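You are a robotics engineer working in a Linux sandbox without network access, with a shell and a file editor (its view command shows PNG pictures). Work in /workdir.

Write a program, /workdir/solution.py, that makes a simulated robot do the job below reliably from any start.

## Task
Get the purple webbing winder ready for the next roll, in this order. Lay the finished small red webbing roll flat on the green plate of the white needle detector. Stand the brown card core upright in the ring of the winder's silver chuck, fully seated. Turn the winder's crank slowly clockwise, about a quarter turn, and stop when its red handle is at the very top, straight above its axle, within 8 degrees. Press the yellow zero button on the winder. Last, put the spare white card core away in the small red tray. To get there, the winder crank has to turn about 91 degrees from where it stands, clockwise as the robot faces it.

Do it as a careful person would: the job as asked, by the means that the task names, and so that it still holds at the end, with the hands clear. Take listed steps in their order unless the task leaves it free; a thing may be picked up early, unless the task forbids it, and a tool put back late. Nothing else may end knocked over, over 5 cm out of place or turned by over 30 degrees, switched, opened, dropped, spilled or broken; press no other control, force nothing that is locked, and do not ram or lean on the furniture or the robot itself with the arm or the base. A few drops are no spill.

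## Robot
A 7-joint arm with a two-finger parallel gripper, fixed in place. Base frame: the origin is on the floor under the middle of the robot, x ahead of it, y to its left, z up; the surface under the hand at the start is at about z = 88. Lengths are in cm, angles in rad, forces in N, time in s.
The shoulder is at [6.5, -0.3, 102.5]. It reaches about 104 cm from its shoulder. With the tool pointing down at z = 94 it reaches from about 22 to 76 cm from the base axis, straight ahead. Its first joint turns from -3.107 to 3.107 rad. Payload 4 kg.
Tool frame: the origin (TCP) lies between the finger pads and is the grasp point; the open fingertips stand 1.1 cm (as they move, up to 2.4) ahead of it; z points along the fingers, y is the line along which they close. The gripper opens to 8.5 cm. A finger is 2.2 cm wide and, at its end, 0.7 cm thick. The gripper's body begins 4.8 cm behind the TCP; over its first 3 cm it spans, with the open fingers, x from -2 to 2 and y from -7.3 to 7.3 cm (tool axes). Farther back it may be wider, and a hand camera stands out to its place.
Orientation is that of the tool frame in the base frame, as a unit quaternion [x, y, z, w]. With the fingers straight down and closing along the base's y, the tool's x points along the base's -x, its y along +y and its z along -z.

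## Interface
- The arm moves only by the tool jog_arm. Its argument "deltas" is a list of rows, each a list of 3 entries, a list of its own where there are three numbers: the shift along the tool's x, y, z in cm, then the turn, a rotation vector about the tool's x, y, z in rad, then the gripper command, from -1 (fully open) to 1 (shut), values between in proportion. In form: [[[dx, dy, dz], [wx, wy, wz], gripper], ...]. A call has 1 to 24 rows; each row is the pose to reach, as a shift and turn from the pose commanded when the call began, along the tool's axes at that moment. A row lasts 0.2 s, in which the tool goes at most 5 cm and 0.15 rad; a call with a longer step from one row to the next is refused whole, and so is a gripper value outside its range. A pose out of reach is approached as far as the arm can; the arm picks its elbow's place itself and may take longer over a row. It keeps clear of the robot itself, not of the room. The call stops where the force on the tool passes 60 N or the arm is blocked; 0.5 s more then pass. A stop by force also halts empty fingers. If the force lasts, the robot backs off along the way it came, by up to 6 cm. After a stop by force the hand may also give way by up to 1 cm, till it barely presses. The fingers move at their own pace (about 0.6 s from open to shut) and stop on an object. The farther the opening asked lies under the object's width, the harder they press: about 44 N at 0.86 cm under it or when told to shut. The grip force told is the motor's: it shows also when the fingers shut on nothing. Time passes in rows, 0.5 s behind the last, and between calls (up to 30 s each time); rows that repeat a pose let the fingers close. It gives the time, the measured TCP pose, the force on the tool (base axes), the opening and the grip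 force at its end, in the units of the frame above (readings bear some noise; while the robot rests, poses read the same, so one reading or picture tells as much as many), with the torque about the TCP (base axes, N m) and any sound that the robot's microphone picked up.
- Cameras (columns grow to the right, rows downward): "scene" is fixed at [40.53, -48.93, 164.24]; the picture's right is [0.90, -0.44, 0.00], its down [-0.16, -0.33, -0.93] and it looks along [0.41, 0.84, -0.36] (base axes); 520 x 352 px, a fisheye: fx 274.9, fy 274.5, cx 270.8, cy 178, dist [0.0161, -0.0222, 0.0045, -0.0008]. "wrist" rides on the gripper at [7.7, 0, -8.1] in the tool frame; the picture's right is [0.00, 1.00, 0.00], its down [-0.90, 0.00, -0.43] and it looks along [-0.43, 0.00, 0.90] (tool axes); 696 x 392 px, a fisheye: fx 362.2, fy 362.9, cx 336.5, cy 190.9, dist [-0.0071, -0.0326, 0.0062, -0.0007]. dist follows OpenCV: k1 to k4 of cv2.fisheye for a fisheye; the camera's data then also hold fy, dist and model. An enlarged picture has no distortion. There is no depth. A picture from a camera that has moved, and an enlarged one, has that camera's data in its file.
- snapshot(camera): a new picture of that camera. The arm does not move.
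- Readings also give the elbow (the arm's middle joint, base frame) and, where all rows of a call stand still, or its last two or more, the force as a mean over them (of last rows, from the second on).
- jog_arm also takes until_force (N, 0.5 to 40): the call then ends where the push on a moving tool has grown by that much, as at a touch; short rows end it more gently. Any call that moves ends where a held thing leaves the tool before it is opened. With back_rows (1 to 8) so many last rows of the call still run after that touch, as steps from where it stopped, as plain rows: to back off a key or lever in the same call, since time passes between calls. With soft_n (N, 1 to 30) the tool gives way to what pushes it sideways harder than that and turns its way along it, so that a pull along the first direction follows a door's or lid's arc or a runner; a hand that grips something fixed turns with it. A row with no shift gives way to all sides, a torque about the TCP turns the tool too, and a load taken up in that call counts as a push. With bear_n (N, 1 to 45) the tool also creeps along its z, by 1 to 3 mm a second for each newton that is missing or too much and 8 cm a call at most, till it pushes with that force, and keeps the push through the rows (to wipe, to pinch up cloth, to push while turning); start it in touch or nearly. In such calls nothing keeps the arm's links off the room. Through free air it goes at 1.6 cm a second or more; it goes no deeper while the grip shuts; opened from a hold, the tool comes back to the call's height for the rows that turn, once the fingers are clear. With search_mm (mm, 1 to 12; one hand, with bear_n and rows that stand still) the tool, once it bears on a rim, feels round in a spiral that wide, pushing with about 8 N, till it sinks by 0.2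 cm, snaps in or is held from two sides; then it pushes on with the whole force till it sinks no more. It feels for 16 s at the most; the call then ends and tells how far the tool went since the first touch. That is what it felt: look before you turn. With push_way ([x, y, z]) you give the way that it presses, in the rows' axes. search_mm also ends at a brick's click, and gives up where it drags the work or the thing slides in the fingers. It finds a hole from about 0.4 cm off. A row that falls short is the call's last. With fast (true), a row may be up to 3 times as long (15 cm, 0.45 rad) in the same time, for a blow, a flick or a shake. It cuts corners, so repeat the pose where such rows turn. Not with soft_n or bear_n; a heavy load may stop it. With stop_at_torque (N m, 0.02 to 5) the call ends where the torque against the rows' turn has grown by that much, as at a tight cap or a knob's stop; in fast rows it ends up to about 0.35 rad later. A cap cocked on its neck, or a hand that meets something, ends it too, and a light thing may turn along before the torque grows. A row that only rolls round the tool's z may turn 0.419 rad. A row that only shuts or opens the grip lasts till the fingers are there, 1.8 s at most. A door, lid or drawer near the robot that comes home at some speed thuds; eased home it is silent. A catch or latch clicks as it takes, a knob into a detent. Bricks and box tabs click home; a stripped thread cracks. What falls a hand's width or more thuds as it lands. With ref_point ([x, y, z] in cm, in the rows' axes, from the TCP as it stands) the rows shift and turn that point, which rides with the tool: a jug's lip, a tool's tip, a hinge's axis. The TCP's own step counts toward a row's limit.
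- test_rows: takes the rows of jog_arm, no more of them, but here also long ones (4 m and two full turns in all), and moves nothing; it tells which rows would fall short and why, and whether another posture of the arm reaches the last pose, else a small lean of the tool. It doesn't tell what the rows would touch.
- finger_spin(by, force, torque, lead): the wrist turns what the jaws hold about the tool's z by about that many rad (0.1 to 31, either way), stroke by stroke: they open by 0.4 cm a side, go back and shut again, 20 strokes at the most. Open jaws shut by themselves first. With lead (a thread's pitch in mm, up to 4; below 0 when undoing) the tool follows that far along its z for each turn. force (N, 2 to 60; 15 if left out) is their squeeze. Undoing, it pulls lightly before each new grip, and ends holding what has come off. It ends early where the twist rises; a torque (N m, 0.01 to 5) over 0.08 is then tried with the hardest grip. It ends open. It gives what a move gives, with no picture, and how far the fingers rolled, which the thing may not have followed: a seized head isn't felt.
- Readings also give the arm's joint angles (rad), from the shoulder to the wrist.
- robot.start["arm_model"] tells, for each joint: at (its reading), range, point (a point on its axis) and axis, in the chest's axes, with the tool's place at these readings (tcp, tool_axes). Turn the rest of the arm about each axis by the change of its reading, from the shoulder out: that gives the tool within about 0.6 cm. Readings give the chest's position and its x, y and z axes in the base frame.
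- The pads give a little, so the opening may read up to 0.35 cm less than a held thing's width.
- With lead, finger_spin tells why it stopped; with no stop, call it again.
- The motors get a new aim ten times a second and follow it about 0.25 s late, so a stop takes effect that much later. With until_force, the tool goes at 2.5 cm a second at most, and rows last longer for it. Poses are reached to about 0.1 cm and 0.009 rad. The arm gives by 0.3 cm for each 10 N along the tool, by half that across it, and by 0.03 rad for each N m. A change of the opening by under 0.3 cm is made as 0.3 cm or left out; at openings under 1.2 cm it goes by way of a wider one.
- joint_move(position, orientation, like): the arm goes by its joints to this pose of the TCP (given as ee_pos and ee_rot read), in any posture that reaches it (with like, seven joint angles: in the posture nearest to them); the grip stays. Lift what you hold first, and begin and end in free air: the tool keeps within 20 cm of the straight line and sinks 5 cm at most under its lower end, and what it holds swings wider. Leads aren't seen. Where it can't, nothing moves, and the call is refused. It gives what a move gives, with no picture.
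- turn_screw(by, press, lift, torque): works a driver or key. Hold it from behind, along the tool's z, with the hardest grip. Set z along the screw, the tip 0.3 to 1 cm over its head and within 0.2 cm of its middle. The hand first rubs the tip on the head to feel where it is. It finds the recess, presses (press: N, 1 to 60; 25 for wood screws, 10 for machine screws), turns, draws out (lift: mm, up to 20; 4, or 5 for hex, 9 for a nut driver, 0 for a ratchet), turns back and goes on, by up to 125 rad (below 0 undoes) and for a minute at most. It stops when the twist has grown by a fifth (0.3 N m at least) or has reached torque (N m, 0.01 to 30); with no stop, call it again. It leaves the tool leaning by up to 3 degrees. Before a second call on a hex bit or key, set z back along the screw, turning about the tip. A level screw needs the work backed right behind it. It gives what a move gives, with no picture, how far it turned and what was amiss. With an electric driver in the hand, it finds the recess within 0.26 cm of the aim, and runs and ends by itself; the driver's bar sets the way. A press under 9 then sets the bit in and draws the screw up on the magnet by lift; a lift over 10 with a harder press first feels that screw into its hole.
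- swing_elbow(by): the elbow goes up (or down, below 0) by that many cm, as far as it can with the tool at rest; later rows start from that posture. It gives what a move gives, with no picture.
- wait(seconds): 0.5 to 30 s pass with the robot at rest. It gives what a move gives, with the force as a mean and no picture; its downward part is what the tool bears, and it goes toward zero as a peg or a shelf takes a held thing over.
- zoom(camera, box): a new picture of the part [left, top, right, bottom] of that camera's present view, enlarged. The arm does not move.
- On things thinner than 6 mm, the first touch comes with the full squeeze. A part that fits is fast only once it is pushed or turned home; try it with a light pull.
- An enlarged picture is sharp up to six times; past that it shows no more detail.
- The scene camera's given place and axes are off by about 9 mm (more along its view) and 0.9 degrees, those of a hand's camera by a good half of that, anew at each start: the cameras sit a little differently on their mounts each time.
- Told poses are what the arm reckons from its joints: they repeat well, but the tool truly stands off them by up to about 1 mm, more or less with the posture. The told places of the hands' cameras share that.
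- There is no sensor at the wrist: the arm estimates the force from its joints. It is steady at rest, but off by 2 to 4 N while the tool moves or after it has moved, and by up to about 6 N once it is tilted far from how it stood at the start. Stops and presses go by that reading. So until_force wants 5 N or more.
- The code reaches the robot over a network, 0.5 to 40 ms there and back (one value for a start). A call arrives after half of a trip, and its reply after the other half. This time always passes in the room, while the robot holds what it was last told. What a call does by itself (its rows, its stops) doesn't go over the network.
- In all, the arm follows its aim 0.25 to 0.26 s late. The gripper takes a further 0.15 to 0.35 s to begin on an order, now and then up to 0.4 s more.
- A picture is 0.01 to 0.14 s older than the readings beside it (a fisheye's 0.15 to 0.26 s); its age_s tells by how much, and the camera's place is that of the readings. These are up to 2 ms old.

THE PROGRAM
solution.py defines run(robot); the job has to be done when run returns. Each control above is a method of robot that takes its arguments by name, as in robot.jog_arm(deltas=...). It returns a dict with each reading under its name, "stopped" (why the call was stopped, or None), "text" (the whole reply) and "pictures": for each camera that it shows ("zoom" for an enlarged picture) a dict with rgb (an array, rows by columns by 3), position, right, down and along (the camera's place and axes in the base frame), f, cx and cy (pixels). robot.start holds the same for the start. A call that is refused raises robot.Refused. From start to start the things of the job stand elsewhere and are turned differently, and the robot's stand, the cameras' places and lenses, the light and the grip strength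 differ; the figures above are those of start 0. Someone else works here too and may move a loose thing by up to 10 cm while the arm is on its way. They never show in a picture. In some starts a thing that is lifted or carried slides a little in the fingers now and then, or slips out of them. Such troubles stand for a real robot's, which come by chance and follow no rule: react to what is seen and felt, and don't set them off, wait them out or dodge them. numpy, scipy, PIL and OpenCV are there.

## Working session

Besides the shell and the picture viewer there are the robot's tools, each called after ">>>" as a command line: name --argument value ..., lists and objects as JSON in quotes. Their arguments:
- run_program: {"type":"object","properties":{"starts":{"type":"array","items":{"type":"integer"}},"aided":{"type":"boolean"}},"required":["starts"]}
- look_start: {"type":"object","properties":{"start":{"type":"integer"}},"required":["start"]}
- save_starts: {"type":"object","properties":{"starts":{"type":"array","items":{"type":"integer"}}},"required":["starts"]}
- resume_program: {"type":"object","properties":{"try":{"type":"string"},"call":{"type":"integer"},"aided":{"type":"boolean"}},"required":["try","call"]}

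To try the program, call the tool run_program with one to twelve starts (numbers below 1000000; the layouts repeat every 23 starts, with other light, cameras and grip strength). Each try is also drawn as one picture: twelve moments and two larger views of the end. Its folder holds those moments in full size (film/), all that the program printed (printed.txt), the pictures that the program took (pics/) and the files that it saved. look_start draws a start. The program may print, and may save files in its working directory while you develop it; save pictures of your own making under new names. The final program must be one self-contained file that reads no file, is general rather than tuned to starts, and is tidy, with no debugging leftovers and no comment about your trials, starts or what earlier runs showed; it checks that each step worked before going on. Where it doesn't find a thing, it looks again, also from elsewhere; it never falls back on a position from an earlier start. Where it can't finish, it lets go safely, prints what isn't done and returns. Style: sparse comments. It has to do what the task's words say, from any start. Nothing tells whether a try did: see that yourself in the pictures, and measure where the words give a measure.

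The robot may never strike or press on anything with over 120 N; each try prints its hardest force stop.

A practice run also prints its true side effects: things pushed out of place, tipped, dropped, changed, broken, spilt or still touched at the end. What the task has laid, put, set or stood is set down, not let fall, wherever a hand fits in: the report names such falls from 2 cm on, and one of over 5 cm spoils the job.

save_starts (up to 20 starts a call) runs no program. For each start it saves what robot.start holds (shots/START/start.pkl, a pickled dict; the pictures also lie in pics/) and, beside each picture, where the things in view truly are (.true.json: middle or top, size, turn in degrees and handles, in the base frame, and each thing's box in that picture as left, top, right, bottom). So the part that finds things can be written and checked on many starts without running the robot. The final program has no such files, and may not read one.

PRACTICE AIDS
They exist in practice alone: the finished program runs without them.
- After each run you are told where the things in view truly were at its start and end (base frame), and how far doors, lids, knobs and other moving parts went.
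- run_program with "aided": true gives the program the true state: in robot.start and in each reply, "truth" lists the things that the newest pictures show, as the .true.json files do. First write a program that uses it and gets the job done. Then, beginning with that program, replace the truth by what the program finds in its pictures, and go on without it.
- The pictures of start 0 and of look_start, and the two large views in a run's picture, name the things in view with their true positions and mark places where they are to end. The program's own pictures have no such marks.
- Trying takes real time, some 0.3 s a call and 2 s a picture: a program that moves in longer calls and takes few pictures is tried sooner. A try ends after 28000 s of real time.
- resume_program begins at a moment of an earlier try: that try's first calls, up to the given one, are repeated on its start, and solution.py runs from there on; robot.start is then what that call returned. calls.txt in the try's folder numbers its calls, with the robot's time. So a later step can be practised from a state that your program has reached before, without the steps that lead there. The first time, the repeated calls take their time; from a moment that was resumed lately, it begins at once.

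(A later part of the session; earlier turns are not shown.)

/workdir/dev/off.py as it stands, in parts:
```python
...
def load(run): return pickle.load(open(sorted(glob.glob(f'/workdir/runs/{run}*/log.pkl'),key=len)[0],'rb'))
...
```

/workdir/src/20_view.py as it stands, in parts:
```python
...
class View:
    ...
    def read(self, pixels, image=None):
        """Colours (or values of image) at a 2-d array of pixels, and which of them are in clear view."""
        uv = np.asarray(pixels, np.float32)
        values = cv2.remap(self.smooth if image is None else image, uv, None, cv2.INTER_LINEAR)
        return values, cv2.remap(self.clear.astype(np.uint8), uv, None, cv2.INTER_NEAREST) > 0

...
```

```bash
cd /workdir && cat src/25_find.py src/28_room.py src/30_arm.py
```

```text
def patches(view, colour, z, least, most):
    """Patches of a colour, each with its points at the height z, whose area there lies in the range."""
    for patch in blobs(colour_mask(view.rgb, colour) & view.clear, 20):
        points = view.on_level(np.argwhere(patch)[:, ::-1], z)[:, :2].astype(np.float32)
        if least < cv2.contourArea(cv2.convexHull(points)) < most and apart(points.mean(0), view.pos) < 70:
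            yield patch, points


def best_fit(fits, least_seen, least_met):
    return max((fit for fit in fits if fit.good(least_seen, least_met)), key=lambda fit: fit.met, default=None)


def find_roll(view, z):
    """The roll, lying flat with its middle at the height z."""
    def body(x):
        return cylinder(at_height(x, z), ROLL.outer, ROLL.height)

    fit = best_fit([fit_outline([(view, patch)], body, [points.mean(0)])
                    for patch, points in patches(view, "red", z, 45, 220)], 0.5, 0.7)
    return fit and Lie(at_height(fit.x, z), UP)


def find_tray(view):
    """The tray's foot and yaw."""
    def body(x):
        return box_corners(at_height(x, BENCH), x[2], TRAY_SIZE)

    fits = []
    for patch, points in patches(view, "red", BENCH + TRAY_SIZE[2] / 2, 70, 450):
        middle, _, yaw = cv2.minAreaRect(points)
        fits.append(fit_outline([(view, patch)], body, [[*middle, yaw + k] for k in (0, 45, 90, 135)]))
    fit = best_fit(fits, 0.55, 0.8)
    return fit and (at_height(fit.x, BENCH), fit.x[2])


def find_plate(view):
    """The middle, yaw and size of what shows of the green plate; its x points away from the robot."""
    for _, points in patches(view, "green", BENCH + PLATE_TOP, 450, 1400):
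        (x, y), size, yaw = cv2.minAreaRect(points)
        quarters = round((direction([x, y]) - yaw) / 90)
        if min(size) > 18 and max(size) < 45:
            return np.array([x, y, BENCH + PLATE_TOP]), yaw + 90 * quarters, np.roll(size, quarters)
    return None


def find_button(view, chuck):
    """The top of the yellow button behind the chuck, whose foot on the bench is given."""
    top = chuck[2] + BUTTON_TOP

    def body(x):
        return cylinder(at_height(x, top - 0.4), BUTTON_RADIUS, 0.4)

    fit = best_fit([fit_outline([(view, patch)], body, [points.mean(0)])
                    for patch, points in patches(view, "yellow", top, 2, 9)
                    if abs(apart(points.mean(0), chuck) - BUTTON_X) < 2], 0.8, 0.7)
    return fit and at_height(fit.x, top)


def find_chuck(view, near):
    """The foot of the bare chuck's axis on the bench."""
    def rims(x, eye):
        return [Rim(at_height(x, near[2] + top), radius) for radius, top in (
            (PLATTER_RADIUS, PLATTER_TOP), (RING_OUTER, RING_TOP), (RING_INNER, RING_TOP))]

    fits = [fit_rims([view], rims, near[:2] + step[:2], (0.35, 0.25))
            for step in (np.zeros(3), *circle(0, 0.5, n=6))]
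    fit = best_fit(fits, 0.7, 0.55)
    return fit and at_height(fit.x, near[2])


def find_handle(views, winder):
    """The crank's angle, clockwise from the robot's left, from two views or more."""
    def body(x):
        return cylinder(winder.handle(*x), HANDLE_RADIUS, np.ptp(HANDLE_X), winder.axes[:, 0])

    reds = [colour_mask(view.rgb, "red") & view.clear for view in views]
    covers = {angle: [view.cover(body([angle])) for view in views] for angle in range(-90, 270, 10)}
    likely = sorted(covers, key=lambda a: -sum((r & c).sum() / (c.sum() + 50) for r, c in zip(reds, covers[a])))
    fits = [fit_outline([(view, red & grow(cover, 8)) for view, red, cover in zip(views, reds, covers[angle])],
                        body, [[angle, np.mean(HANDLE_X), CRANK_LENGTH]]) for angle in likely[:4]]
    fit = best_fit([fit for fit in fits if abs(fit.x[2] - CRANK_LENGTH) < 0.8], 0.6, 0.6)
    return fit and float(fit.x[0])


def tube_rims(tube, lie, eye):
    """The rims of the end that faces the eye, then what shows of the other end's."""
    axis = lie.axis * np.sign((eye - lie.centre) @ lie.axis)
    near, far = (lie.centre + s * tube.height / 2 * axis for s in (1, -1))
    inner, outer = Rim(far, tube.inner, axis), Rim(far, tube.outer, axis)
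    sight = eye - inner.points()
    through = inner.points() + sight * (tube.height / (sight @ axis))[:, None] - near
    return [Rim(near, tube.inner, axis, True), Rim(near, tube.outer, axis),
            inner._replace(shows=np.linalg.norm(through, axis=1) < tube.inner - 0.3),
            outer._replace(shows=((eye - outer.points()) * (outer.points() - far)).sum(1) > 2 * tube.outer)]


def warmth(rgb):
    return np.log((rgb[..., 0] + 1) / (rgb[..., 2] + 1))


def core_kind(view, lie, wood):
    """Which core's end face shows there, if any; wood is the warmth of the bench's colour."""
    face = tube_rims(CORE, lie, view.pos)[0]
    rgb, seen = view.flatten(np.stack([face.points(-0.4), face.points((CORE.outer - CORE.inner) / 2)]))
    if seen.all(0).mean() < 0.4:
        return None
    hole, ring = rgb[:, seen.all(0)] + 1
    colour = np.median(ring, 0)
    if np.median(np.log(ring / hole)) < 0.5 or np.median(abs(np.log(ring / colour)).max(1)) > 0.15:
        return None
    return BROWN if -0.33 < warmth(colour) - wood < 0.15 else WHITE if -0.9 < warmth(colour) - wood < 0 else None


def find_cores(view, z, wood):
    """The cores that stand with their middles at the height z, as (kind, lie), the clearest first."""
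    grid = level_grid(view.on_level(view.middle, z + CORE.height / 2), 42, 0.3)
    found = []
    for spot in peaks(ring_scores(view, grid, UP), 0.1, 8):
        fit = fit_rims([view], lambda x, eye: tube_rims(CORE, Lie(at_height(x, z), UP), eye)[:2], grid[spot][:2])
        lie = Lie(at_height(fit.x, z), UP)
        kind = fit.good(0.45, 0.66) and core_kind(view, lie, wood)
        if kind:
            found.append((fit.met, kind, lie))
    return [(kind, lie) for _, kind, lie in sorted(found, key=lambda f: -f[0])]


def measure_tube(views, tube, guess):
    """A tube's lie, with nothing taken for granted, from views that show it near the guess."""
    frame = upright_to(guess.axis)

    def lie(x):
        return Lie(guess.centre + x[:3], frame @ unit(np.r_[x[3:], 1]))

    fit = fit_rims(views, lambda x, eye: tube_rims(tube, lie(x), eye), np.zeros(5), (0.55, 0.35, 0.2))
    return lie(fit.x) if fit.good(0.25, 0.55) else None


def outside(gaps):
    """Signed distance from a body, given the signed gaps along its square directions."""
    return np.linalg.norm(np.maximum(gaps, 0), axis=-1) + np.minimum(gaps.max(-1), 0)


def box_solid(origin, yaw, low, high):
    axes, middle, half = turn("z", yaw), np.add(high, low) / 2, np.subtract(high, low) / 2
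    return lambda points: outside(abs((points - origin) @ axes - middle) - half)


def rod_solid(centre, axis, radius, length):
    def distance(points):
        along = (points - centre) @ axis
        across = np.linalg.norm(points - centre - along[..., None] * axis, axis=-1)
        return outside(np.stack([across - radius, abs(along) - length / 2], -1))
    return distance


def tray_solids(foot, yaw):
    x, y, z = TRAY_SIZE / [2, 2, 1]
    t = TRAY_WALL
    return [box_solid(foot, yaw, low, high) for low, high in (
        ((-x, -y, 0), (x, y, t)), ((-x, -y, 0), (t - x, y, z)), ((x - t, -y, 0), (x, y, z)),
        ((-x, -y, 0), (x, t - y, z)), ((-x, y - t, 0), (x, y, z)))]


def detector_solids(middle, yaw, size):
    x, y = size / 2 + 2.5
    return [box_solid(middle, yaw, (-x, -y, -PLATE_TOP), (x, y, 0)),
            box_solid(middle, yaw, (x - 2.5, -y, -PLATE_TOP), (x + 15, y, PANEL_HEIGHT))]


class Winder:
    def __init__(self, chuck, button):
        self.chuck, self.button, self.yaw = chuck, button, direction(button - chuck)
        self.axes = turn("z", self.yaw)
        self.seat = chuck + (PLATTER_TOP + CORE.height / 2) * UP

    def point(self, local):
        return self.chuck + self.axes @ local

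    def handle(self, angle, x=np.mean(HANDLE_X), reach=CRANK_LENGTH):
        return self.point(turn("x", angle) @ [x, reach, 0] + AXLE_HEIGHT * UP)

    def solids(self):
        return [box_solid(self.chuck, self.yaw, *box) for box in WINDER_BOXES] + [
            rod_solid(self.chuck + top / 2 * UP, UP, radius, top)
            for radius, top in ((PLATTER_RADIUS, PLATTER_TOP), (RING_OUTER, RING_TOP))]

    def crank_solids(self, angle):
        """The handle, then the crank's arm and hub."""
        ahead = self.axes[:, 0]
        return [rod_solid(self.handle(angle), ahead, HANDLE_RADIUS, np.ptp(HANDLE_X))] + [
            rod_solid(self.handle(angle, HANDLE_X[1] + 1, reach), ahead, radius, 2.0)
            for reach, radius in ((0, 2.0), (2.5, 1.3), (4.2, 1.3), (CRANK_LENGTH, 1.3))]


class Room:
    """What the hand has to keep off: named solids, and whatever hides the bench's wood."""

    STEP = 0.5

    def __init__(self, middle):
        self.grid = level_grid(at_height(middle, BENCH), 80, self.STEP)
        self.free = np.zeros(self.grid.shape[:2], bool)
        self.solids = {"bench": [lambda points: points[..., 2] - BENCH], "clutter": [self.clutter]}
        self.mark_free(self.free)

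    def mark_free(self, cells):
        self.free = self.free | cells
        self.gaps = self.STEP * cv2.distanceTransform(
            grow(grow(self.free, 3), -3).astype(np.uint8), cv2.DIST_L2, cv2.DIST_MASK_PRECISE)

    def gap(self, points):
        cells = np.round((points - self.grid[0, 0])[..., :2] / self.STEP).astype(int).clip(0, len(self.grid) - 1)
        return self.gaps[cells[..., 0], cells[..., 1]]

    def clutter(self, points):
        return outside(np.stack([self.gap(points) - self.STEP, points[..., 2] - BENCH - CLUTTER_TOP], -1))

    def note(self, view):
        wood, seen = view.flatten(self.grid, colour_mask(view.rgb, "brown").astype(np.uint8))
        self.mark_free((wood > 0) & seen & (np.linalg.norm(self.grid - view.pos, axis=-1) < 65))

    def put(self, name, solids):
        self.solids[name] = solids
        self.mark_free(np.min([solid(self.grid) for solid in solids], 0) < 1.8)

    def distance(self, points, but=()):
        return np.min([solid(points) for name, solids in self.solids.items() if name not in but
                       for solid in solids], 0)

    def clearance(self, balls, poses, but=()):
        """The least gap that these balls, riding on the tool, leave over the poses."""
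        return (self.distance(np.stack([pose.carry(balls[:, :3]) for pose in poses]), but) - balls[:, 3]).min()


class Arm:
    """Moves the tool through poses, each a pair of position and axes in the base frame."""

    def __init__(self, robot):
        self.robot, self.now, self.opening = robot, robot.start, FULLY_OPEN
        model = robot.start["arm_model"]
        joints = np.array(model["point"])
        self.shoulder = np.array(robot.start["chest position"]) + [*joints[0, :2], joints[1, 2]]
        self.links = np.linalg.norm(np.diff([*joints[[1, 3, 5]], model["tcp"]], axis=0), axis=1)

    @property
    def pose(self):
        return Pose(np.array(self.now["ee_pos"], float), Rot.from_quat(self.now["ee_rot"]).as_matrix())

    def bearing(self, point):
        return direction(point[:2] - self.shoulder[:2])

    def posture(self, pose, slack=0.0):
        """Joint angles that reach the pose with the elbow up and some slack to the limits, or None."""
        upper, fore, tool = self.links
        to_wrist = pose.pos - tool * pose.axes[:, 2] - self.shoulder
        far = np.linalg.norm(to_wrist)
        if not 26 + slack < far < upper + fore - 0.8 - slack or np.hypot(*to_wrist[:2]) < 12 + slack:
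            return None
        q1 = np.arctan2(to_wrist[1], to_wrist[0])
        q2 = np.arccos(to_wrist[2] / far) - np.arccos((upper ** 2 + far ** 2 - fore ** 2) / (2 * upper * far))
        q4 = np.pi - np.arccos((upper ** 2 + fore ** 2 - far ** 2) / (2 * upper * fore))
        wrist = turn("y", -np.degrees(q2 + q4)) @ turn("z", -np.degrees(q1)) @ pose.axes * [-1, -1, 1]
        q5, q6, q7 = (-np.arctan2(wrist[1, 2], wrist[0, 2]), np.arccos(np.clip(wrist[2, 2], -1, 1)),
                      -np.arctan2(wrist[2, 1], -wrist[2, 0]))
        if min(2.0 - abs(q5), q6 - 0.25, 1.99 - q6, 2.85 - abs(q7)) > 0.04 * slack:
            return [float(q) for q in (q1, q2, 0, q4, q5, q6, q7)]
        return None

    def reaches(self, poses):
        return all(self.posture(pose) for pose in poses)

    def within_reach(self, pose):
        """The pose, shifted toward or away from the robot and, failing that, turned as far as the arm needs."""
        r, bearing, z, *angles = self.polar(pose)
        for share in np.linspace(0, 1, 6):
            eased = (1 - share) * np.array(angles) + [0, 35 * share, 0]
            for shift in sorted(range(-20, 21), key=abs):
                near = self.from_polar(r + shift, bearing, z, *eased)
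                if self.posture(near, 1.0):
                    return near
        return pose

    def polar(self, pose):
        yaw, pitch, lean = Rot.from_matrix(pose.axes * [1, -1, -1]).as_euler("ZYX", degrees=True)
        bearing = self.bearing(pose.pos)
        return np.array([apart(pose.pos, self.shoulder), bearing, pose.pos[2], wrap(yaw - bearing), -pitch, lean])

    def from_polar(self, r, bearing, z, yaw, tilt, lean):
        return Pose(at_height(self.shoulder + r * heading(bearing), z), hand(bearing + yaw, tilt, lean))

    def between(self, first, last, step=3.0):
        """Rows from one pose to another, on an arc round the arm's first joint."""
        a, b = self.polar(first), self.polar(last)
        d = b - a
        length = np.linalg.norm([d[0], np.radians(d[1]) * max(a[0], b[0]), d[2]])
        n = int(max(length / step, (abs(d[1] + d[3]) + abs(d[4]) + abs(d[5])) / 7.5)) + 1
        return [self.from_polar(*row) for row in np.linspace(a, b, n + 1)[1:]]

    def follow(self, poses, **options):
        """Returns whether the tool got to the last pose without a stop."""
        grip = float(np.clip(1 - 2 * self.opening / FULLY_OPEN, -1, 1))
        for i in range(0, len(poses), 24):
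            pos, axes = self.pose
            rows = [[(axes.T @ (p - pos)).tolist(), Rot.from_matrix(axes.T @ r).as_rotvec().tolist(), grip]
                    for p, r in poses[i:i + 24]]
            self.now = self.robot.jog_arm(deltas=rows, **options)
            if self.now["stopped"]:
                return False
        return True

    def move(self, pose, step=3.0, **options):
        return self.follow(self.between(self.pose, pose, step), **options)

    def swing(self, pose):
        self.now = self.robot.joint_move(position=pose.pos.tolist(), like=self.posture(pose),
                                         orientation=Rot.from_matrix(pose.axes).as_quat().tolist())

    def grip(self, opening):
        self.opening = opening
        self.follow([self.pose] * 2)
        return self.now["grip_width"]

    def look(self, mount):
        self.follow([self.pose])  # a picture is older than its readings, so the arm has to be at rest
        return View(self.robot.snapshot(camera="wrist")["pictures"]["wrist"], self.pose, self.now["grip_width"], mount)

    def viewpoint(self, target, distance, yaw, tilt):
        """A pose from which the camera looks at the target; yaw counts from the target's bearing."""
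        axes = hand(self.bearing(target) + yaw, tilt)
        return self.within_reach(Pose(target - axes @ (CAMERA_PLACE + distance * CAMERA_GAZE), axes))
```

```bash
cd /workdir && cat src/40_job.py dev/rec.py dev/main1.py dev/off.py
```

```text
Grip = namedtuple("Grip", "pose opening squeeze merit")
Hold = namedtuple("Hold", "name lie opening width")


def in_tool(pose, lie):
    return Lie((lie.centre - pose.pos) @ pose.axes, lie.axis @ pose.axes)


def in_base(pose, lie):
    return Lie(pose.carry(lie.centre), pose.axes @ lie.axis)


def wall_grips(tube, lie):
    """Grips with one finger in a tube's hole: they can be firm without crushing it."""
    bite, wall = min(2.7, tube.height - 0.5), tube.outer - tube.inner
    for tilt in (0, 12, 24):
        for yaw in range(0, 360, 15):
            axes = upright_to(lie.axis) @ hand(yaw, tilt)
            middle = lie.centre + (tube.height - bite) / 2 * lie.axis - (tip_reach(wall) - bite / 2) * axes[:, 2]
            for side in (-1, 1):
                pose = Pose(middle + side * (tube.inner + wall / 2) * axes[:, 1], axes)
                yield Grip(pose, wall + 2.3, 0.0, -0.01 * tilt)


def backed(pose, by):
    return pose.shifted(-by * pose.axes[:, 2])


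def line(first, last, step):
    n = int(np.linalg.norm(last.pos - first.pos) / step) + 1
    return [Pose(pos, last.axes) for pos in np.linspace(first.pos, last.pos, n + 1)[1:]]


class Job:
    def __init__(self, robot):
        self.arm = Arm(robot)
        self.mount = np.zeros(6)
        self.room = self.winder = self.plate = self.tray = self.wood = self.crank = self.hold = None
        self.lies, self.views = {}, []

    # Looking

    def look(self):
        view = self.arm.look(self.mount)
        if self.hold:
            tube, lie = TUBES[self.hold.name], in_base(self.arm.pose, self.hold.lie)
            view.hide(cylinder(lie.centre, tube.outer, tube.height, lie.axis), 0.5)
        if self.room:
            self.room.note(view)
        self.views.append(view)
        return view

    def look_at(self, target, distance, yaw, tilt):
        self.travel(self.arm.viewpoint(target, distance, yaw, tilt))
        return self.look()

    def search(self, what, finder, near=None, recent=0):
        """The finder's result in one of the recent views, else in new ones: near the place, then all over."""
        for view in self.views[::-1][:recent]:
            found = finder(view)
            if found is not None:
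                return found
        stations = [] if near is None else [(near, 27, 0, 30), (near, 30, -60, 35), (near, 30, 60, 35)]
        stations += [(at_height(self.arm.shoulder + reach * heading(bearing), BENCH), 42, yaw, tilt)
                     for reach, yaw, tilt in ((45, 0, 28), (62, 0, 48), (42, -70, 20), (42, 70, 20))
                     for bearing in (60, 30, 0, -30)]
        for station in stations:
            try:
                found = finder(self.look_at(*station))
            except NoWay:
                continue
            if found is not None:
                return found
        raise Failed(f"the {what} was not found")

    def survey(self):
        arm = self.arm
        arm.move(arm.pose.shifted(max(0, BENCH + 34 - arm.pose.pos[2]) * UP))
        arm.swing(Pose(np.array([40, 10, BENCH + 46]), hand(0, 28)))
        self.look()

        def roll_on_chuck(view):
            return find_roll(view, BENCH + RING_TOP + ROLL.height / 2)

        chuck = at_height(self.search(RED, roll_on_chuck, recent=1).centre, BENCH)
        front = chuck - 10 * heading(arm.bearing(chuck)) + 10 * heading(arm.bearing(chuck) + 110)
        for turned in (0, 25, -25):
            for station in ((front, 42, 70 + turned, 18), (chuck + 12 * UP, 34, turned - 10, 50),
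                            (front, 42, turned - 80, 18)):
                self.look_at(*station)
            self.mount, sound = calibrate(self.views[-7:], front)
            if sound:
                break
        else:
            raise Failed("the camera could not be calibrated")
        self.wood = np.median(np.concatenate(
            [warmth(view.smooth[colour_mask(view.rgb, "brown") & view.clear]) for view in self.views]))

        self.lies[RED] = self.search(RED, roll_on_chuck, chuck, recent=4)
        chuck = at_height(self.lies[RED].centre, BENCH)
        button = self.search("zero button", lambda view: find_button(view, chuck),
                             chuck + BUTTON_TOP * UP + 8 * heading(arm.bearing(chuck)), recent=4)
        self.winder = Winder(chuck, button)
        self.plate = self.search("green plate", find_plate, recent=99)
        self.look_at(self.plate[0] - 12 * heading(self.plate[1]), 40, 0, 42)
        self.plate = self.search("green plate", find_plate, recent=99)

        self.room = Room(chuck)
        for view in self.views:
            self.room.note(view)
        self.room.put("winder", self.winder.solids())
        self.room.put("detector", detector_solids(*self.plate))
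        self.remember(RED, self.lies[RED])
        self.measure_crank(self.views[-4:-1])
        self.locate_tray(recent=99)
        for name in (BROWN, WHITE):
            self.locate(name, recent=99)

    def remember(self, name, lie):
        self.lies[name] = lie
        self.room.put(name, [rod_solid(*lie, TUBES[name].outer, TUBES[name].height)])
        return lie

    def spot(self, name, view):
        """Where the roll or a core stands in this view, or None."""
        if name == RED:
            return find_roll(view, self.lies[RED].centre[2])
        for kind, lie in find_cores(view, BENCH + CORE.height / 2, self.wood):
            if (kind == name and (self.room.gap(circle(lie.centre, 4.5)) > 0).mean() > 0.25
                    and self.room.distance(lie.centre, but=(name, "clutter")) > 1.5):
                return lie
        return None

    def locate(self, name, recent=0):
        near = self.lies[name].centre if name in self.lies else None
        return self.remember(name, self.search(name, lambda view: self.spot(name, view), near, recent))

    def locate_tray(self, recent=0):
        self.tray = self.search("red tray", find_tray,
                                self.tray and self.tray[0], recent)
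        self.room.put("tray", tray_solids(*self.tray))

    def winder_views(self, turned=0):
        target = self.winder.point([-6, 0, AXLE_HEIGHT + 3])
        yaw = self.winder.yaw - self.arm.bearing(target) + turned
        return [self.look_at(target, 28, yaw + side, 45) for side in (45, -35)]

    def measure_crank(self, views):
        for turned in (0, 25, -25, None):
            self.crank = find_handle(views, self.winder)
            if self.crank is not None:
                handle, *arm = self.winder.crank_solids(self.crank)
                self.room.put("handle", [handle])
                self.room.put("crank", arm)
                return self.crank
            if turned is not None:
                views = self.winder_views(turned)
        raise Failed("the crank's handle was not found")

    # Moving

    def balls(self):
        if not self.hold:
            return hand_balls(self.arm.opening)
        return np.vstack([hand_balls(self.hold.width), tube_balls(TUBES[self.hold.name], self.hold.lie)])

    def route(self, start, goal):
        """Rows up, across and down, at the least height that keeps well off everything."""
        arm, balls = self.arm, self.balls()
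        wanted = min(1.0, self.room.clearance(balls, [start, goal]) - 0.2)
        best = (min(0.2, wanted), None)
        for z in np.arange(max(start.pos[2], goal.pos[2]), BENCH + 55, 2):
            first, last = (arm.within_reach(Pose(at_height(pose.pos, z), pose.axes)) for pose in (start, goal))
            up, across, down = arm.between(start, first), arm.between(first, last), arm.between(last, goal)
            if arm.reaches(up[1:] + across + down):
                gap = min(self.room.clearance(balls, across) - 1.3,
                          self.room.clearance(balls, arm.between(start, first, 1) + arm.between(last, goal, 1)))
                if gap > best[0]:
                    best = (gap, up + up[-1:] + across + across[-1:] + down)
                if gap >= wanted:
                    break
        if best[1] is None:
            raise NoWay("there is no clear way for the hand")
        return best[1]

    def travel(self, goal):
        arm = self.arm
        if not arm.posture(goal):
            raise NoWay("a place is out of reach")
        arrived = arm.follow(self.route(arm.pose, goal) if self.room else arm.between(arm.pose, goal))
        self.check_hold()
        if not arrived:
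            raise Mishap("the hand was stopped on its way")

    def check_hold(self):
        if self.hold and self.arm.now["grip_width"] < 0.4 * self.hold.width:
            name, lie = self.hold.name, in_base(self.arm.pose, self.hold.lie)
            self.hold = None
            self.lies[name] = lie
            raise Mishap(f"the {name} slipped out of the fingers")

    # Taking and setting down

    def placings(self, name, held, opening, axes, spots):
        """Poses that stand a thing, held so, on one of the spots, as (merit, pose), the best first."""
        axis = axes @ held.axis
        level = upright_to(axis * np.sign(axis[2] or 1)).T @ axes
        hand_only, thing = hand_balls(opening), tube_balls(TUBES[name], held)
        options = []
        for rank, spot in enumerate(spots):
            for yaw in range(-180, 180, 15):
                axes = turn("z", yaw) @ level
                pose = Pose(spot - axes @ held.centre, axes)
                over = pose.shifted(self.drop_height(name) * UP)
                if self.arm.reaches([pose, over, backed(pose, 4)]):
                    gap = min(self.room.clearance(hand_only, [pose, backed(pose, 2), backed(pose, 4)], [name]),
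                              self.room.clearance(thing, [over], [name]))
                    twist = abs(self.arm.polar(pose)[3])
                    options.append((min(gap, 1.2) - 0.05 * rank - 0.001 * twist, pose))
        return sorted((option for option in options if option[0] > 0), key=lambda option: -option[0])

    def drop_height(self, name):
        """How far over its place a thing is brought before it is lowered."""
        return {RED: 2.5, BROWN: RING_TOP - PLATTER_TOP + 1.8, WHITE: TRAY_SIZE[2] + 2}[name]

    def way_out(self, name, grip, held):
        """The clearest rows that lift a thing free, straight up or after a shift aside, and their gap."""
        tube = TUBES[name]
        balls = np.vstack([hand_balls(tube.outer - tube.inner), tube_balls(tube, held)])
        raised, options = grip.pose.shifted(1.2 * UP), []
        for aside in [np.zeros(3), *circle(0, 2, n=8), *circle(0, 4.5, n=12)]:
            rows = line(raised, raised.shifted(aside), 0.8)
            rows += line(rows[-1], self.arm.within_reach(rows[-1].shifted(tube.height * UP)), 0.8)
            if self.arm.reaches(rows):
                gap = self.room.clearance(balls, rows, [name, "bench"])
                options.append((min(gap, 1.0) - 0.03 * np.linalg.norm(aside), [raised] + rows))
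                if gap > 1:
                    break
        return max(options, key=lambda option: option[0], default=(-1, None))

    def plan_grip(self, name, spots):
        """The grip and way out that leave the most room and let the thing be set down on one of the spots."""
        lie, ranked = self.lies[name], []
        for grip in wall_grips(TUBES[name], lie):
            way_in = [backed(grip.pose, by) for by in (0, 1.2, 2.5, 4.5, HOVER)]
            if self.arm.reaches([way_in[0], way_in[-1], grip.pose.shifted(1.2 * UP)]):
                gap = self.room.clearance(hand_balls(grip.opening), way_in, [name])
                ranked.append((min(gap, 1.2) + grip.merit - 0.001 * abs(self.arm.polar(grip.pose)[3]), gap, grip))
        best, placeable = (-9, None, None), {}
        for merit, gap, grip in sorted(ranked, key=lambda option: -option[0]):
            if merit <= best[0] + 0.25 or gap < 0:
                continue
            held = in_tool(grip.pose, lie)
            kind = tuple(np.round(np.r_[held], 1))
            if kind not in placeable:
                placeable[kind] = bool(self.placings(name, held, grip.opening, grip.pose.axes, spots))
            if placeable[kind]:
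                room_out, rows = self.way_out(name, grip, held)
                if room_out > 0 and merit + room_out - 1 > best[0]:
                    best = (merit + room_out - 1, grip, rows)
        if best[1] is None:
            raise NoWay(f"there is no room to take the {name}")
        return best[1:]

    def take(self, name, spots):
        arm, tube = self.arm, TUBES[name]
        for _ in range(5):
            lie = self.lies[name]
            grip, way_out = self.plan_grip(name, spots)
            arm.opening = grip.opening
            self.travel(backed(grip.pose, HOVER))
            self.look()
            shift = self.locate(name, recent=1).centre - lie.centre
            if np.linalg.norm(shift) < 0.6 and np.linalg.norm(arm.pose.pos - grip.pose.pos) < HOVER + 1:
                break
        else:
            raise Mishap(f"the {name} does not stay in its place")
        pose = grip.pose.shifted(shift)
        arm.move(backed(pose, HOVER - 2))
        inside = arm.follow(line(arm.pose, pose, 0.4), until_force=8)
        width = arm.grip(grip.squeeze) if inside else 0
        if not -0.35 < width - (tube.outer - tube.inner) < 1.0:
            arm.grip(grip.opening)
            arm.move(backed(pose, HOVER), 1.5)
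            raise Mishap(f"the fingers missed the {name}")
        self.hold = Hold(name, in_tool(pose, self.lies[name]), grip.opening, width)
        del self.room.solids[name]
        lifted = arm.follow([row.shifted(shift) for row in way_out])
        self.check_hold()
        if not lifted:
            raise Mishap(f"the {name} caught on something")

    def bring(self, spots):
        """Carry the held thing over one of the spots; returns the pose that sets it down there."""
        name = self.hold.name
        for _, pose in self.placings(name, self.hold.lie, self.hold.opening, self.arm.pose.axes, spots)[:6]:
            try:
                self.travel(pose.shifted(self.drop_height(name) * UP))
                return pose
            except NoWay:
                continue
        raise NoWay(f"there is no room to set the {name} down")

    def lower(self, pose):
        """Lower the held thing till it touches; returns by how much the hand is then above the pose."""
        arm = self.arm
        arm.move(Pose(at_height(pose.pos, arm.pose.pos[2]), pose.axes))
        near, below = pose.shifted(1.6 * UP), pose.shifted(-1.2 * UP)
        rows = line(arm.pose, near, 0.45) + line(near, below, 0.2) if arm.pose.pos[2] > near.pos[2] else line(arm.pose, below, 0.2)
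        arm.follow(rows, until_force=7)
        self.check_hold()
        return arm.pose.pos[2] - pose.pos[2]

    def release(self):
        hold, arm = self.hold, self.arm
        arm.grip(hold.opening)
        self.hold = None
        self.remember(hold.name, in_base(arm.pose, hold.lie))
        arm.move(backed(arm.pose, 4), 1.5)

    # The steps

    def lay_roll(self):
        middle, yaw, size = self.plate
        spots = [middle + ROLL.height / 2 * UP - k * heading(yaw) for k in (2, 4, 6) if k + ROLL.outer < size[0] / 2]
        self.take(RED, spots)
        pose = self.bring(spots)
        self.look()
        print('roll %.2f' % self.lower(pose))
        self.release()
        self.look_at(self.lies[RED].centre, 25, 0, 40)
        self.locate(RED, recent=1)

    def seat_core(self):
        chuck = self.search("chuck", lambda view: find_chuck(view, self.winder.chuck), self.winder.seat - 2 * UP)
        self.winder = Winder(chuck, self.winder.button)
        self.take(BROWN, [self.winder.seat])
        pose = self.bring([self.winder.seat])
        self.look()
        print('core %.2f' % self.lower(pose))
        self.release()
        views = self.winder_views()
        print(*measure_tube(views, CORE, Lie(self.winder.seat, UP)), round(self.measure_crank(views), 1))

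    def turn_crank(self):
        arm, winder = self.arm, self.winder
        stroke = float(np.clip(90 - self.crank, -95, 95))
        steps = np.linspace(0, stroke, int(abs(stroke) / 1.95) + 2)

        def grip_at(turned, lean, tilt, x):
            axes = winder.axes @ turn("x", lean + turned - stroke / 2) @ hand(0, tilt)
            return backed(Pose(winder.handle(self.crank + turned, x), axes), 0.3)

        options = []
        for lean in (0, 12, -12, 24, -24):
            for tilt in (15, 25, 5):
                for x in (-12.8, -14.2, -15.6):
                    arc = [grip_at(turned, lean, tilt, x) for turned in steps]
                    way_in, way_out = ([backed(pose, by) for by in np.arange(8, -1, -1.6)] for pose in (arc[0], arc[-1]))
                    if arm.reaches(arc[::6] + way_in[:1] + way_out[:1]):
                        gap = min(self.room.clearance(hand_balls(4.5), way_in, ["handle"]),
                                  self.room.clearance(hand_balls(4.5), arc[::6] + way_out, ["handle", "crank"]))
                        options.append((min(gap, 1.0) - 0.005 * (abs(lean) + abs(tilt - 15)), gap, way_in, arc, way_out))
        _, gap, way_in, arc, way_out = max(options, key=lambda option: option[0], default=(0, -1, 0, 0, 0))
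        if gap < 0:
            raise NoWay("there is no room to turn the crank")
        arm.opening = 4.5
        self.travel(way_in[0])
        width = arm.grip(1.6) if arm.follow(way_in[1:] + way_in[-1:]) else 0
        if abs(width - 2 * HANDLE_RADIUS) < 0.5:
            arm.follow(arc[1:])
        arm.grip(4.5)
        arm.move(backed(arm.pose, 8), 1.6)
        del self.room.solids["handle"], self.room.solids["crank"]
        print('crank %.1f %.1f %.1f' % (gap, width, self.measure_crank(self.winder_views())))

    def press_zero(self):
        arm, top = self.arm, self.winder.button
        for tilt in (25, 35, 45, 55):
            axes = hand(arm.bearing(top), tilt)
            touch = Pose(top - axes @ [-1.0, 0, tip_reach(0)], axes)
            if arm.posture(touch.shifted(4 * UP)):
                break
        arm.opening = 0
        self.travel(touch.shifted(3 * UP))
        arm.move(touch.shifted(0.6 * UP))
        arm.follow(line(arm.pose, touch.shifted(-0.9 * UP), 0.15), until_force=8)
        print('button', "click" in arm.now["text"], arm.pose.pos - touch.pos, arm.now["wrist_force"])
        arm.move(touch.shifted(4 * UP), 2)

    def stow_core(self):
        def spots():
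            foot, yaw = self.tray
            return [foot + (TRAY_WALL + CORE.height / 2) * UP + k * heading(yaw) for k in (0, 1.5, -1.5)]

        self.take(WHITE, spots())
        for _ in range(5):
            before = self.tray[0]
            pose = self.bring(spots())
            self.look()
            self.locate_tray(recent=1)
            if apart(before, self.tray[0]) < 0.8 and apart(self.arm.pose.pos, pose.pos) < 1:
                break
        print('tray %.2f' % self.lower(pose.shifted(self.tray[0] - before)))
        self.release()
        self.look_at(self.lies[WHITE].centre, 27, 0, 30)

import pickle as _pk
class Rec:
    """dev: records snapshots with the last reading"""
    def __init__(s, robot):
        s._r=robot; s.start=robot.start; s.Refused=robot.Refused; s.log=[]; s.last=robot.start; s.tag=''
    def __getattr__(s, name):
        f=getattr(s._r,name)
        def g(**k):
            r=f(**k)
            if name in('snapshot','zoom'): s.log.append((s.tag,s.last,r))
            elif 'ee_pos' in r:
                s.last=r
                extra=[x for x in r['text'].split('\n') if x.split(':')[0] not in ('time_s','ee_pos','ee_rot','wrist_force','torque','grip_width','gripper_force','joint angles','elbow','chest position','chest axes',"joints allow a turn about the tool's z of")]
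                s.trace.append((name,len(k.get('deltas',[])),{a:b for a,b in k.items() if a!='deltas'},r['time_s'],r['ee_pos'],r['wrist_force'],r['grip_width'],r['joint angles'],extra,len(s.log),[(t['name'][-4:],t['centre'],t.get('tilt')) for t in r.get('truth',[]) if t['name'] in('card core','small webbing roll','red tray')]))
                s.states.append((r['time_s'],r['ee_pos'],r['ee_rot'],r['grip_width'],r.get('truth',[])))
            return r
        return g
    trace=[]; states=[]
    def save(s):
        _pk.dump(s.log,open('log.pkl','wb'))
        _pk.dump(s.states,open('states.pkl','wb'))
        open('trace.txt','w').write('\n'.join(' '.join(map(str,t)) for t in s.trace))
def T(r,name): return [t for t in r.get('truth',[]) if t['name']==name]
def run(robot):
    robot=Rec(robot); job=Job(robot)
    np.set_printoptions(precision=2,suppress=True)
    try:
        job.survey()
        job.lay_roll(); job.seat_core(); job.turn_crank(); job.press_zero(); job.stow_core()
    except Failed as e:
        print('FAILED',e)
        try:
            job.look(); job.arm.opening=8.5; job.look_at(at_height(job.arm.pose.pos,88),35,0,25); job.look_at(at_height(job.arm.pose.pos,88),35,60,35)
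        except Failed as e: print(e)
    finally: robot.save()
import sys,glob,pickle,os
src=''.join(open(f).read() for f in sorted(glob.glob('/workdir/src/*.py')))
exec(compile(src,'sol','exec'))
def load(run): return pickle.load(open(sorted(glob.glob(f'/workdir/runs/{run}*/log.pkl'),key=len)[0],'rb'))
def mk(log,mount=np.zeros(6)):
    out=[]
    for tag,l,r in log:
        if 'wrist' in r['pictures']:
            v=View(r['pictures']['wrist'],Pose(np.array(l['ee_pos']),Rot.from_quat(l['ee_rot']).as_matrix()),l['grip_width'],mount); v.tag=tag; v.truth=r.get('truth',[]); out.append(v)
    return out
def tr(vs,name):
    d={}
    for v in vs:
        for t in v.truth:
            if t['name']==name: d[tuple(t.get('centre',t.get('top')))]=t
    return list(d.values())
def grid(ims,c):
    h=max(i.shape[0] for i in ims); w=max(i.shape[1] for i in ims)
    r=(len(ims)+c-1)//c
    G=np.zeros((r*h,c*w,3),np.uint8)
    for k,i in enumerate(ims): G[k//c*h:k//c*h+i.shape[0],k%c*w:k%c*w+i.shape[1]]=i
    return G
np.set_printoptions(precision=2,suppress=True,linewidth=170)

def calibrated(run):
    f=f'/tmp/cal_{run}.pkl'
    V=mk(load(run))
    if not os.path.exists(f):
        c=find_roll(V[0],101.85).centre; pickle.dump(calibrate(V[:4],c+[-15,3,0]),open(f,'wb'))
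    m,ok=pickle.load(open(f,'rb'))
    for v in V: v.remount(m)
    return V,m,ok
def draw(v,P,col=(0,255,0),im=None,k=2):
    if im is None: im=cv2.resize(v.rgb[:,:,::-1],None,fx=k,fy=k,interpolation=cv2.INTER_CUBIC)
    for p in v.project(np.reshape(P,(-1,3))): cv2.circle(im,(int(p[0]*k+(k-1)/2+.5),int(p[1]*k+(k-1)/2+.5)),1,col,-1)
    return im
```

```bash
cd /workdir && ls runs/012_start23 runs/012_start23/film; cat > dev/states.py <<'EOF'
import sys,pickle,glob
import numpy as np
from scipy.spatial.transform import Rotation as Rot
np.set_printoptions(precision=2,suppress=True,linewidth=200)
run=sys.argv[1]
S=pickle.load(open(glob.glob(f'/workdir/runs/{run}/states.pkl')[0],'rb'))
lines=open(glob.glob(f'/workdir/runs/{run}/trace.txt')[0]).read().split('\n')
a=int(sys.argv[2]) if len(sys.argv)>2 else 0
b=int(sys.argv[3]) if len(sys.argv)>3 else 9999
for i,((t,p,q,w,truth),l) in enumerate(zip(S,lines)):
    if not a<=i<b: continue
    R=Rot.from_quat(q).as_matrix(); p=np.array(p)
    near=[(x['name'][-4:],(np.array(x['centre'])-p)@R,np.array(x['centre']),x.get('tilt')) for x in truth if x['name'] in('card core','small webbing roll') and np.linalg.norm(np.array(x['centre'])-p)<25]
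    print(i,l.split('{')[0],'t%.1f'%t,p,'w%.2f'%w,*[f'{n} tool{c} base{cc} {tl}' for n,c,cc,tl in near])
EOF
python dev/states.py 012_start23; cat runs/012_start23/printed.txt; tail -n 8 runs/012_start23/trace.txt | cut -c1-600
```

```text
runs/012_start23:
calls.txt
film
film.png
log.pkl
pics
printed.txt
solution.py
states.pkl
trace.txt

runs/012_start23/film:
00_0s.png
01_11s.png
02_16s.png
03_16s.png
04_24s.png
05_32s.png
06_43s.png
07_49s.png
08_57s.png
09_57s.png
10_65s.png
11_66s.png
0 jog_arm 1  t1.2 [ 34.68  14.55 127.94] w8.51
1 joint_move 0  t10.7 [ 40.01  10.   133.97] w8.51
2 jog_arm 1  t11.4 [ 40.02  10.   133.96] w8.51
3 jog_arm 17  t15.4 [ 39.09  29.47 119.73] w8.51 roll tool[-13.45  14.72  14.46] base[ 55.8  27.  101.8] 0
4 jog_arm 1  t16.1 [ 39.09  29.47 119.73] w8.51 roll tool[-13.45  14.72  14.46] base[ 55.8  27.  101.8] 0
5 jog_arm 17  t20.1 [ 43.63  22.82 119.78] w8.51 roll tool[-5.45 -0.14 21.43] base[ 55.8  27.  101.8] 0
6 jog_arm 1  t20.8 [ 43.61  22.87 119.81] w8.51 roll tool[-5.5  -0.09 21.44] base[ 55.8  27.  101.8] 0
7 jog_arm 13  t24.0 [ 39.97  28.45 119.59] w8.51 roll tool[ 6.95 -8.88 21.02] base[ 55.8  27.  101.8] 0
8 jog_arm 1  t24.7 [ 39.97  28.44 119.58] w8.51 roll tool[ 7.   -8.88 21.  ] base[ 55.8  27.  101.8] 0
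9 jog_arm 16  t31.8 [ 48.91 -14.07 121.38] w8.51
10 jog_arm 1  t32.5 [ 48.92 -14.03 121.39] w8.51
11 jog_arm 23  t43.0 [ 54.26  30.16 110.03] w5.83 roll tool[-0.22  3.51  8.23] base[ 55.8  27.  101.8] 0 core tool[-12.72  -7.61  19.36] base[39.4 30.4 90.7] 0
12 jog_arm 1  t43.7 [ 54.24  30.13 109.99] w5.79 roll tool[-0.19  3.5   8.19] base[ 55.8  27.  101.8] 0 core tool[-12.69  -7.62  19.32] base[39.4 30.4 90.7] 0
13 jog_arm 1  t44.7 [ 54.11  29.93 108.2 ] w5.83 roll tool[0.02 3.39 6.4 ] base[ 55.8  27.  101.8] 0 core tool[-12.48  -7.73  17.53] base[39.4 30.4 90.7] 0
14 jog_arm 12  t47.6 [ 54.17  29.99 103.34] w5.79 roll tool[-0.07  3.41  1.54] base[ 55.8  27.  101.8] 0 core tool[-12.57  -7.71  12.67] base[39.4 30.4 90.7] 0 core tool[ -7.01 -20.2   12.66] base[38.  44.  90.7] 0
15 jog_arm 2  t48.9 [ 54.16  30.02 103.48] w3.88 roll tool[-0.09  3.44  1.57] base[ 55.8  27.  101.9] 0 core tool[-12.67  -7.65  12.74] base[39.4 30.4 90.7] 0 core tool[ -7.1  -20.14  12.8 ] base[38.  44.  90.7] 0
16 jog_arm 8  t51.0 [ 52.73  31.42 107.01] w3.88 roll tool[-0.08  3.44  1.64] base[ 54.4  28.4 105.4] 1 core tool[-11.98  -5.99  16.29] base[39.4 30.4 90.7] 0
17 jog_arm 24  t56.8 [ 69.74 -14.69  99.43] w0.00 roll tool[-1.64  3.02  3.92] base[ 68.1 -17.7  95.5] 0
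18 jog_arm 1  t57.5 [ 69.73 -14.69  99.42] w0.00 roll tool[-1.64  3.01  3.91] base[ 68.1 -17.7  95.5] 0
19 jog_arm 14  t60.9 [ 66.55 -13.94 112.46] w8.51 roll tool[-5.    3.36 16.37] base[ 68.1 -17.7  95.5] 0
20 jog_arm 1  t61.6 [ 66.55 -13.94 112.45] w8.51 roll tool[-5.    3.32 16.36] base[ 68.1 -17.7  95.5] 0
21 jog_arm 14  t65.0 [ 61.49 -19.38 111.41] w8.51 roll tool[-4.42  3.66 16.33] base[ 68.1 -17.7  95.5] 0
22 jog_arm 1  t65.7 [ 61.49 -19.38 111.46] w8.51 roll tool[-4.43  3.62 16.38] base[ 68.1 -17.7  95.5] 0
FAILED the red roll slipped out of the fingers
jog_arm 2 {} 48.9 [54.16, 30.02, 103.48] [-0.5, 1.8, 2.5] 3.88 [0.51, 0.646, -0.096, 0.983, 0.056, 1.51, -0.068] ['mean force: [-0.21, 1.51, 1.39]'] 6 [('roll', [55.8, 27.0, 101.9], 0), ('core', [39.4, 30.4, 90.7], 0), ('core', [38.0, 44.0, 90.7], 0), ('tray', [37.9, -23.1, 90.7], 0)]
jog_arm 8 {} 51.0 [52.73, 31.42, 107.01] [-0.5, -0.6, -0.5] 3.88 [0.552, 0.639, -0.096, 0.881, 0.063, 1.625, -0.096] [] 6 [('roll', [54.4, 28.4, 105.4], 1), ('core', [39.4, 30.4, 90.7], 0), ('core', [38.0, 44.0, 90.7], 0), ('tray', [37.9, -23.1, 90.7], 0)]
jog_arm 24 {} 56.8 [69.74, -14.69, 99.43] [0.4, 1.0, 1.2] 0.0 [-0.223, 0.949, 0.028, 0.511, -0.024, 1.682, 0.241] ['stopped in row 24: the held thing left the tool; the commanded pose is now the measured one'] 6 [('roll', [68.1, -17.7, 95.5], 0), ('core', [39.4, 30.4, 90.7], 0), ('core', [38.0, 44.0, 90.7], 0), ('tray', [37.9, -23.1, 90.7], 0)]
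jog_arm 1 {} 57.5 [69.73, -14.69, 99.42] [0.2, 0.9, 1.4] 0.0 [-0.223, 0.948, 0.028, 0.517, -0.024, 1.679, 0.241] ['mean force: [0.17, 1.04, 1.29]'] 6 [('roll', [68.1, -17.7, 95.5], 0), ('core', [39.4, 30.4, 90.7], 0), ('core', [38.0, 44.0, 90.7], 0), ('tray', [37.9, -23.1, 90.7], 0)]
jog_arm 14 {} 60.9 [66.55, -13.94, 112.46] [0.0, 0.4, 0.2] 8.51 [-0.201, 0.433, 0.051, 1.143, -0.033, 1.133, 0.028] ['mean force: [0.17, 0.33, 0.41]'] 7 [('roll', [68.1, -17.7, 95.5], 0), ('core', [39.4, 30.4, 90.7], 0), ('core', [38.0, 44.0, 90.7], 0), ('tray', [37.9, -23.1, 90.7], 0)]
jog_arm 1 {} 61.6 [66.55, -13.94, 112.45] [0.1, 0.3, 0.1] 8.51 [-0.201, 0.433, 0.051, 1.141, -0.033, 1.133, 0.028] ['mean force: [0.0, 0.37, 0.15]'] 7 [('roll', [68.1, -17.7, 95.5], 0), ('core', [39.4, 30.4, 90.7], 0), ('core', [38.0, 44.0, 90.7], 0), ('tray', [37.9, -23.1, 90.7], 0)]
jog_arm 14 {} 65.0 [61.49, -19.38, 111.41] [1.0, 0.0, 0.3] 8.51 [-0.799, 0.592, -0.321, 1.031, -0.422, 1.417, 1.398] [] 8 [('roll', [68.1, -17.7, 95.5], 0), ('core', [39.4, 30.4, 90.7], 0), ('core', [38.0, 44.0, 90.7], 0), ('tray', [37.9, -23.1, 90.7], 0)]
jog_arm 1 {} 65.7 [61.49, -19.38, 111.46] [1.0, -0.1, 0.2] 8.51 [-0.799, 0.59, -0.321, 1.031, -0.422, 1.417, 1.398] ['mean force: [1.05, -0.06, 0.23]'] 8 [('roll', [68.1, -17.7, 95.5], 0), ('core', [39.4, 30.4, 90.7], 0), ('core', [38.0, 44.0, 90.7], 0), ('tray', [37.9, -23.1, 90.7], 0)]
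```

```bash
cd /workdir && python dev/states.py 012_start29 12; cat runs/012_start29/printed.txt;  python dev/states.py 012_start27 12; cat runs/012_start27/printed.txt
```

```text
12 jog_arm 1  t39.4 [ 58.93  30.02 110.08] w5.84 roll tool[0.1  3.57 8.27] base[ 60.8  27.  101.8] 0
13 jog_arm 1  t40.4 [ 58.79  30.1  108.21] w5.84 roll tool[0.19 3.7  6.4 ] base[ 60.8  27.  101.8] 0
14 jog_arm 12  t43.4 [ 58.98  30.06 103.4 ] w5.81 roll tool[0.04 3.56 1.59] base[ 60.8  27.  101.8] 0 core tool[  5.96 -18.86  12.74] base[54.7 49.4 90.7] 0
15 jog_arm 2  t44.7 [ 59.    30.09 103.36] w3.89 roll tool[0.02 3.58 1.46] base[ 60.8  27.  101.9] 0 core tool[  5.9  -18.88  12.66] base[54.7 49.4 90.7] 0
16 jog_arm 8  t46.8 [ 57.42  31.57 107.15] w3.89 roll tool[0.   3.55 1.54] base[ 59.2  28.5 105.6] 0 core tool[  6.56 -16.77  16.49] base[54.7 49.4 90.7] 0
17 jog_arm 23  t49.5 [ 65.84   7.49 109.26] w0.00 roll tool[ 1.59 -0.83 19.76] base[66.8  9.  89.5] 2
18 jog_arm 1  t50.2 [ 65.84   7.46 109.23] w0.00 roll tool[ 1.62 -0.93 19.72] base[66.8  9.  89.5] 2
19 jog_arm 12  t53.2 [ 62.58   7.07 112.44] w8.51 roll tool[-5.7  -1.27 22.66] base[66.8  9.  89.5] 2
20 jog_arm 1  t53.9 [ 62.58   7.06 112.44] w8.51 roll tool[-5.64 -1.28 22.68] base[66.8  9.  89.5] 2
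21 jog_arm 14  t57.3 [ 59.66   0.15 111.49] w8.51 roll tool[-3.73  3.1  24.28] base[66.8  9.  89.5] 2
22 jog_arm 1  t58.0 [ 59.66   0.16 111.52] w8.51 roll tool[-3.73  3.17 24.29] base[66.8  9.  89.5] 2
FAILED the red roll slipped out of the fingers
12 jog_arm 1  t42.3 [ 48.83  30.11 110.12] w5.80 roll tool[0.12 3.64 8.34] base[ 50.8  27.  101.8] 0 core tool[14.25 -6.47 19.43] base[58.  42.8 90.7] 0
13 jog_arm 1  t43.1 [ 48.93  30.24 108.16] w5.83 roll tool[0.02 3.75 6.36] base[ 50.8  27.  101.8] 0 core tool[14.2  -6.32 17.41] base[58.  42.8 90.7] 0
14 jog_arm 12  t46.0 [ 48.92  30.31 103.38] w5.80 roll tool[-0.04  3.81  1.58] base[ 50.8  27.  101.8] 0 core tool[14.1  -6.25 12.7 ] base[58.  42.8 90.7] 0
15 jog_arm 2  t47.8 [ 48.93  30.28 103.43] w3.89 roll tool[-0.06  3.64  1.63] base[ 50.7  27.1 101.8] 0 core tool[14.06 -6.34 12.78] base[58.  42.8 90.7] 0
16 jog_arm 8  t49.9 [ 47.5   31.69 107.05] w3.89 roll tool[-0.12  3.62  1.53] base[ 49.2  28.5 105.5] 0 core tool[14.66 -4.3  16.36] base[58.  42.8 90.7] 0
17 jog_arm 24  t55.7 [ 64.68 -14.29 105.53] w3.89 roll tool[-0.05  3.64  1.54] base[ 63.7 -17.8 104. ] 0
18 jog_arm 2  t56.7 [ 65.59 -14.53  99.66] w3.85 roll tool[-0.07  3.6   1.97] base[ 64.6 -18.   97.7] 0
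19 jog_arm 1  t57.4 [ 65.67 -14.54  99.56] w3.85 roll tool[-0.14  3.61  1.97] base[ 64.6 -18.   97.6] 0
20 jog_arm 1  t58.2 [ 65.58 -14.58  99.68] w3.85 roll tool[-0.07  3.57  1.95] base[ 64.6 -18.   97.7] 0
21 jog_arm 17  t61.2 [ 65.63 -14.56  97.52] w3.85 roll tool[-0.11  3.59  1.92] base[ 64.6 -18.   95.6] 0
22 jog_arm 2  t62.5 [ 65.63 -14.56  97.51] w5.76 roll tool[-0.11  3.59  2.01] base[ 64.6 -18.   95.5] 0
23 jog_arm 3  t63.7 [ 65.66 -14.52 101.54] w5.76 roll tool[-0.14  3.64  6.04] base[ 64.6 -18.   95.5] 0
24 jog_arm 12  t66.8 [ 58.06 -16.03 109.01] w5.80 roll tool[-3.4  -0.14 14.75] base[ 64.6 -18.   95.5] 0
25 jog_arm 1  t67.5 [ 58.07 -16.04 108.99] w5.80 roll tool[-3.39 -0.15 14.73] base[ 64.6 -18.   95.5] 0
26 jog_arm 22  t72.6 [ 46.64  24.55 116.33] w5.76
27 jog_arm 1  t73.3 [ 46.66  24.54 116.32] w5.80
28 jog_arm 19  t79.1 [32.89 47.96 99.93] w2.95 core tool[0.01 2.3  9.23] base[34.9 46.8 90.7] 0
29 jog_arm 1  t79.8 [32.88 47.96 99.97] w2.95 core tool[0.   2.31 9.27] base[34.9 46.8 90.7] 0
30 jog_arm 1  t81.2 [32.75 47.99 98.  ] w2.99 core tool[0.04 2.44 7.3 ] base[34.9 46.8 90.7] 0
31 jog_arm 12  t84.1 [32.79 48.12 93.13] w2.95 core tool[-0.08  2.51  2.41] base[34.9 46.8 90.7] 0
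32 jog_arm 2  t85.4 [32.78 48.14 93.18] w1.01 core tool[-0.08  2.17  2.36] base[34.6 47.  90.8] 0
33 jog_arm 9  t87.8 [32.77 47.99 99.95] w1.01 core tool[-0.02  2.13  2.45] base[34.6 46.9 97.5] 1
34 jog_arm 16  t90.0 [ 39.46  42.52 109.67] w0.00 core tool[-1.77 -1.04 18.98] base[37.5 41.7 90.7] 0
35 jog_arm 1  t90.7 [ 39.45  42.52 109.67] w0.00 core tool[-1.75 -1.07 18.98] base[37.5 41.7 90.7] 0
36 jog_arm 8  t93.0 [ 37.41  39.93 112.41] w8.53 core tool[-7.83 -0.93 20.31] base[37.5 41.7 90.7] 0
37 jog_arm 1  t93.7 [ 37.41  39.94 112.41] w8.53 core tool[-7.82 -0.96 20.31] base[37.5 41.7 90.7] 0
38 jog_arm 14  t97.1 [ 40.24  33.01 111.43] w8.53 core tool[-4.38  0.62 22.21] base[37.5 41.7 90.7] 0
39 jog_arm 1  t97.8 [ 40.17  33.02 111.45] w8.53 core tool[-4.44  0.64 22.2 ] base[37.5 41.7 90.7] 0
roll 0.39
FAILED the brown core slipped out of the fingers
```

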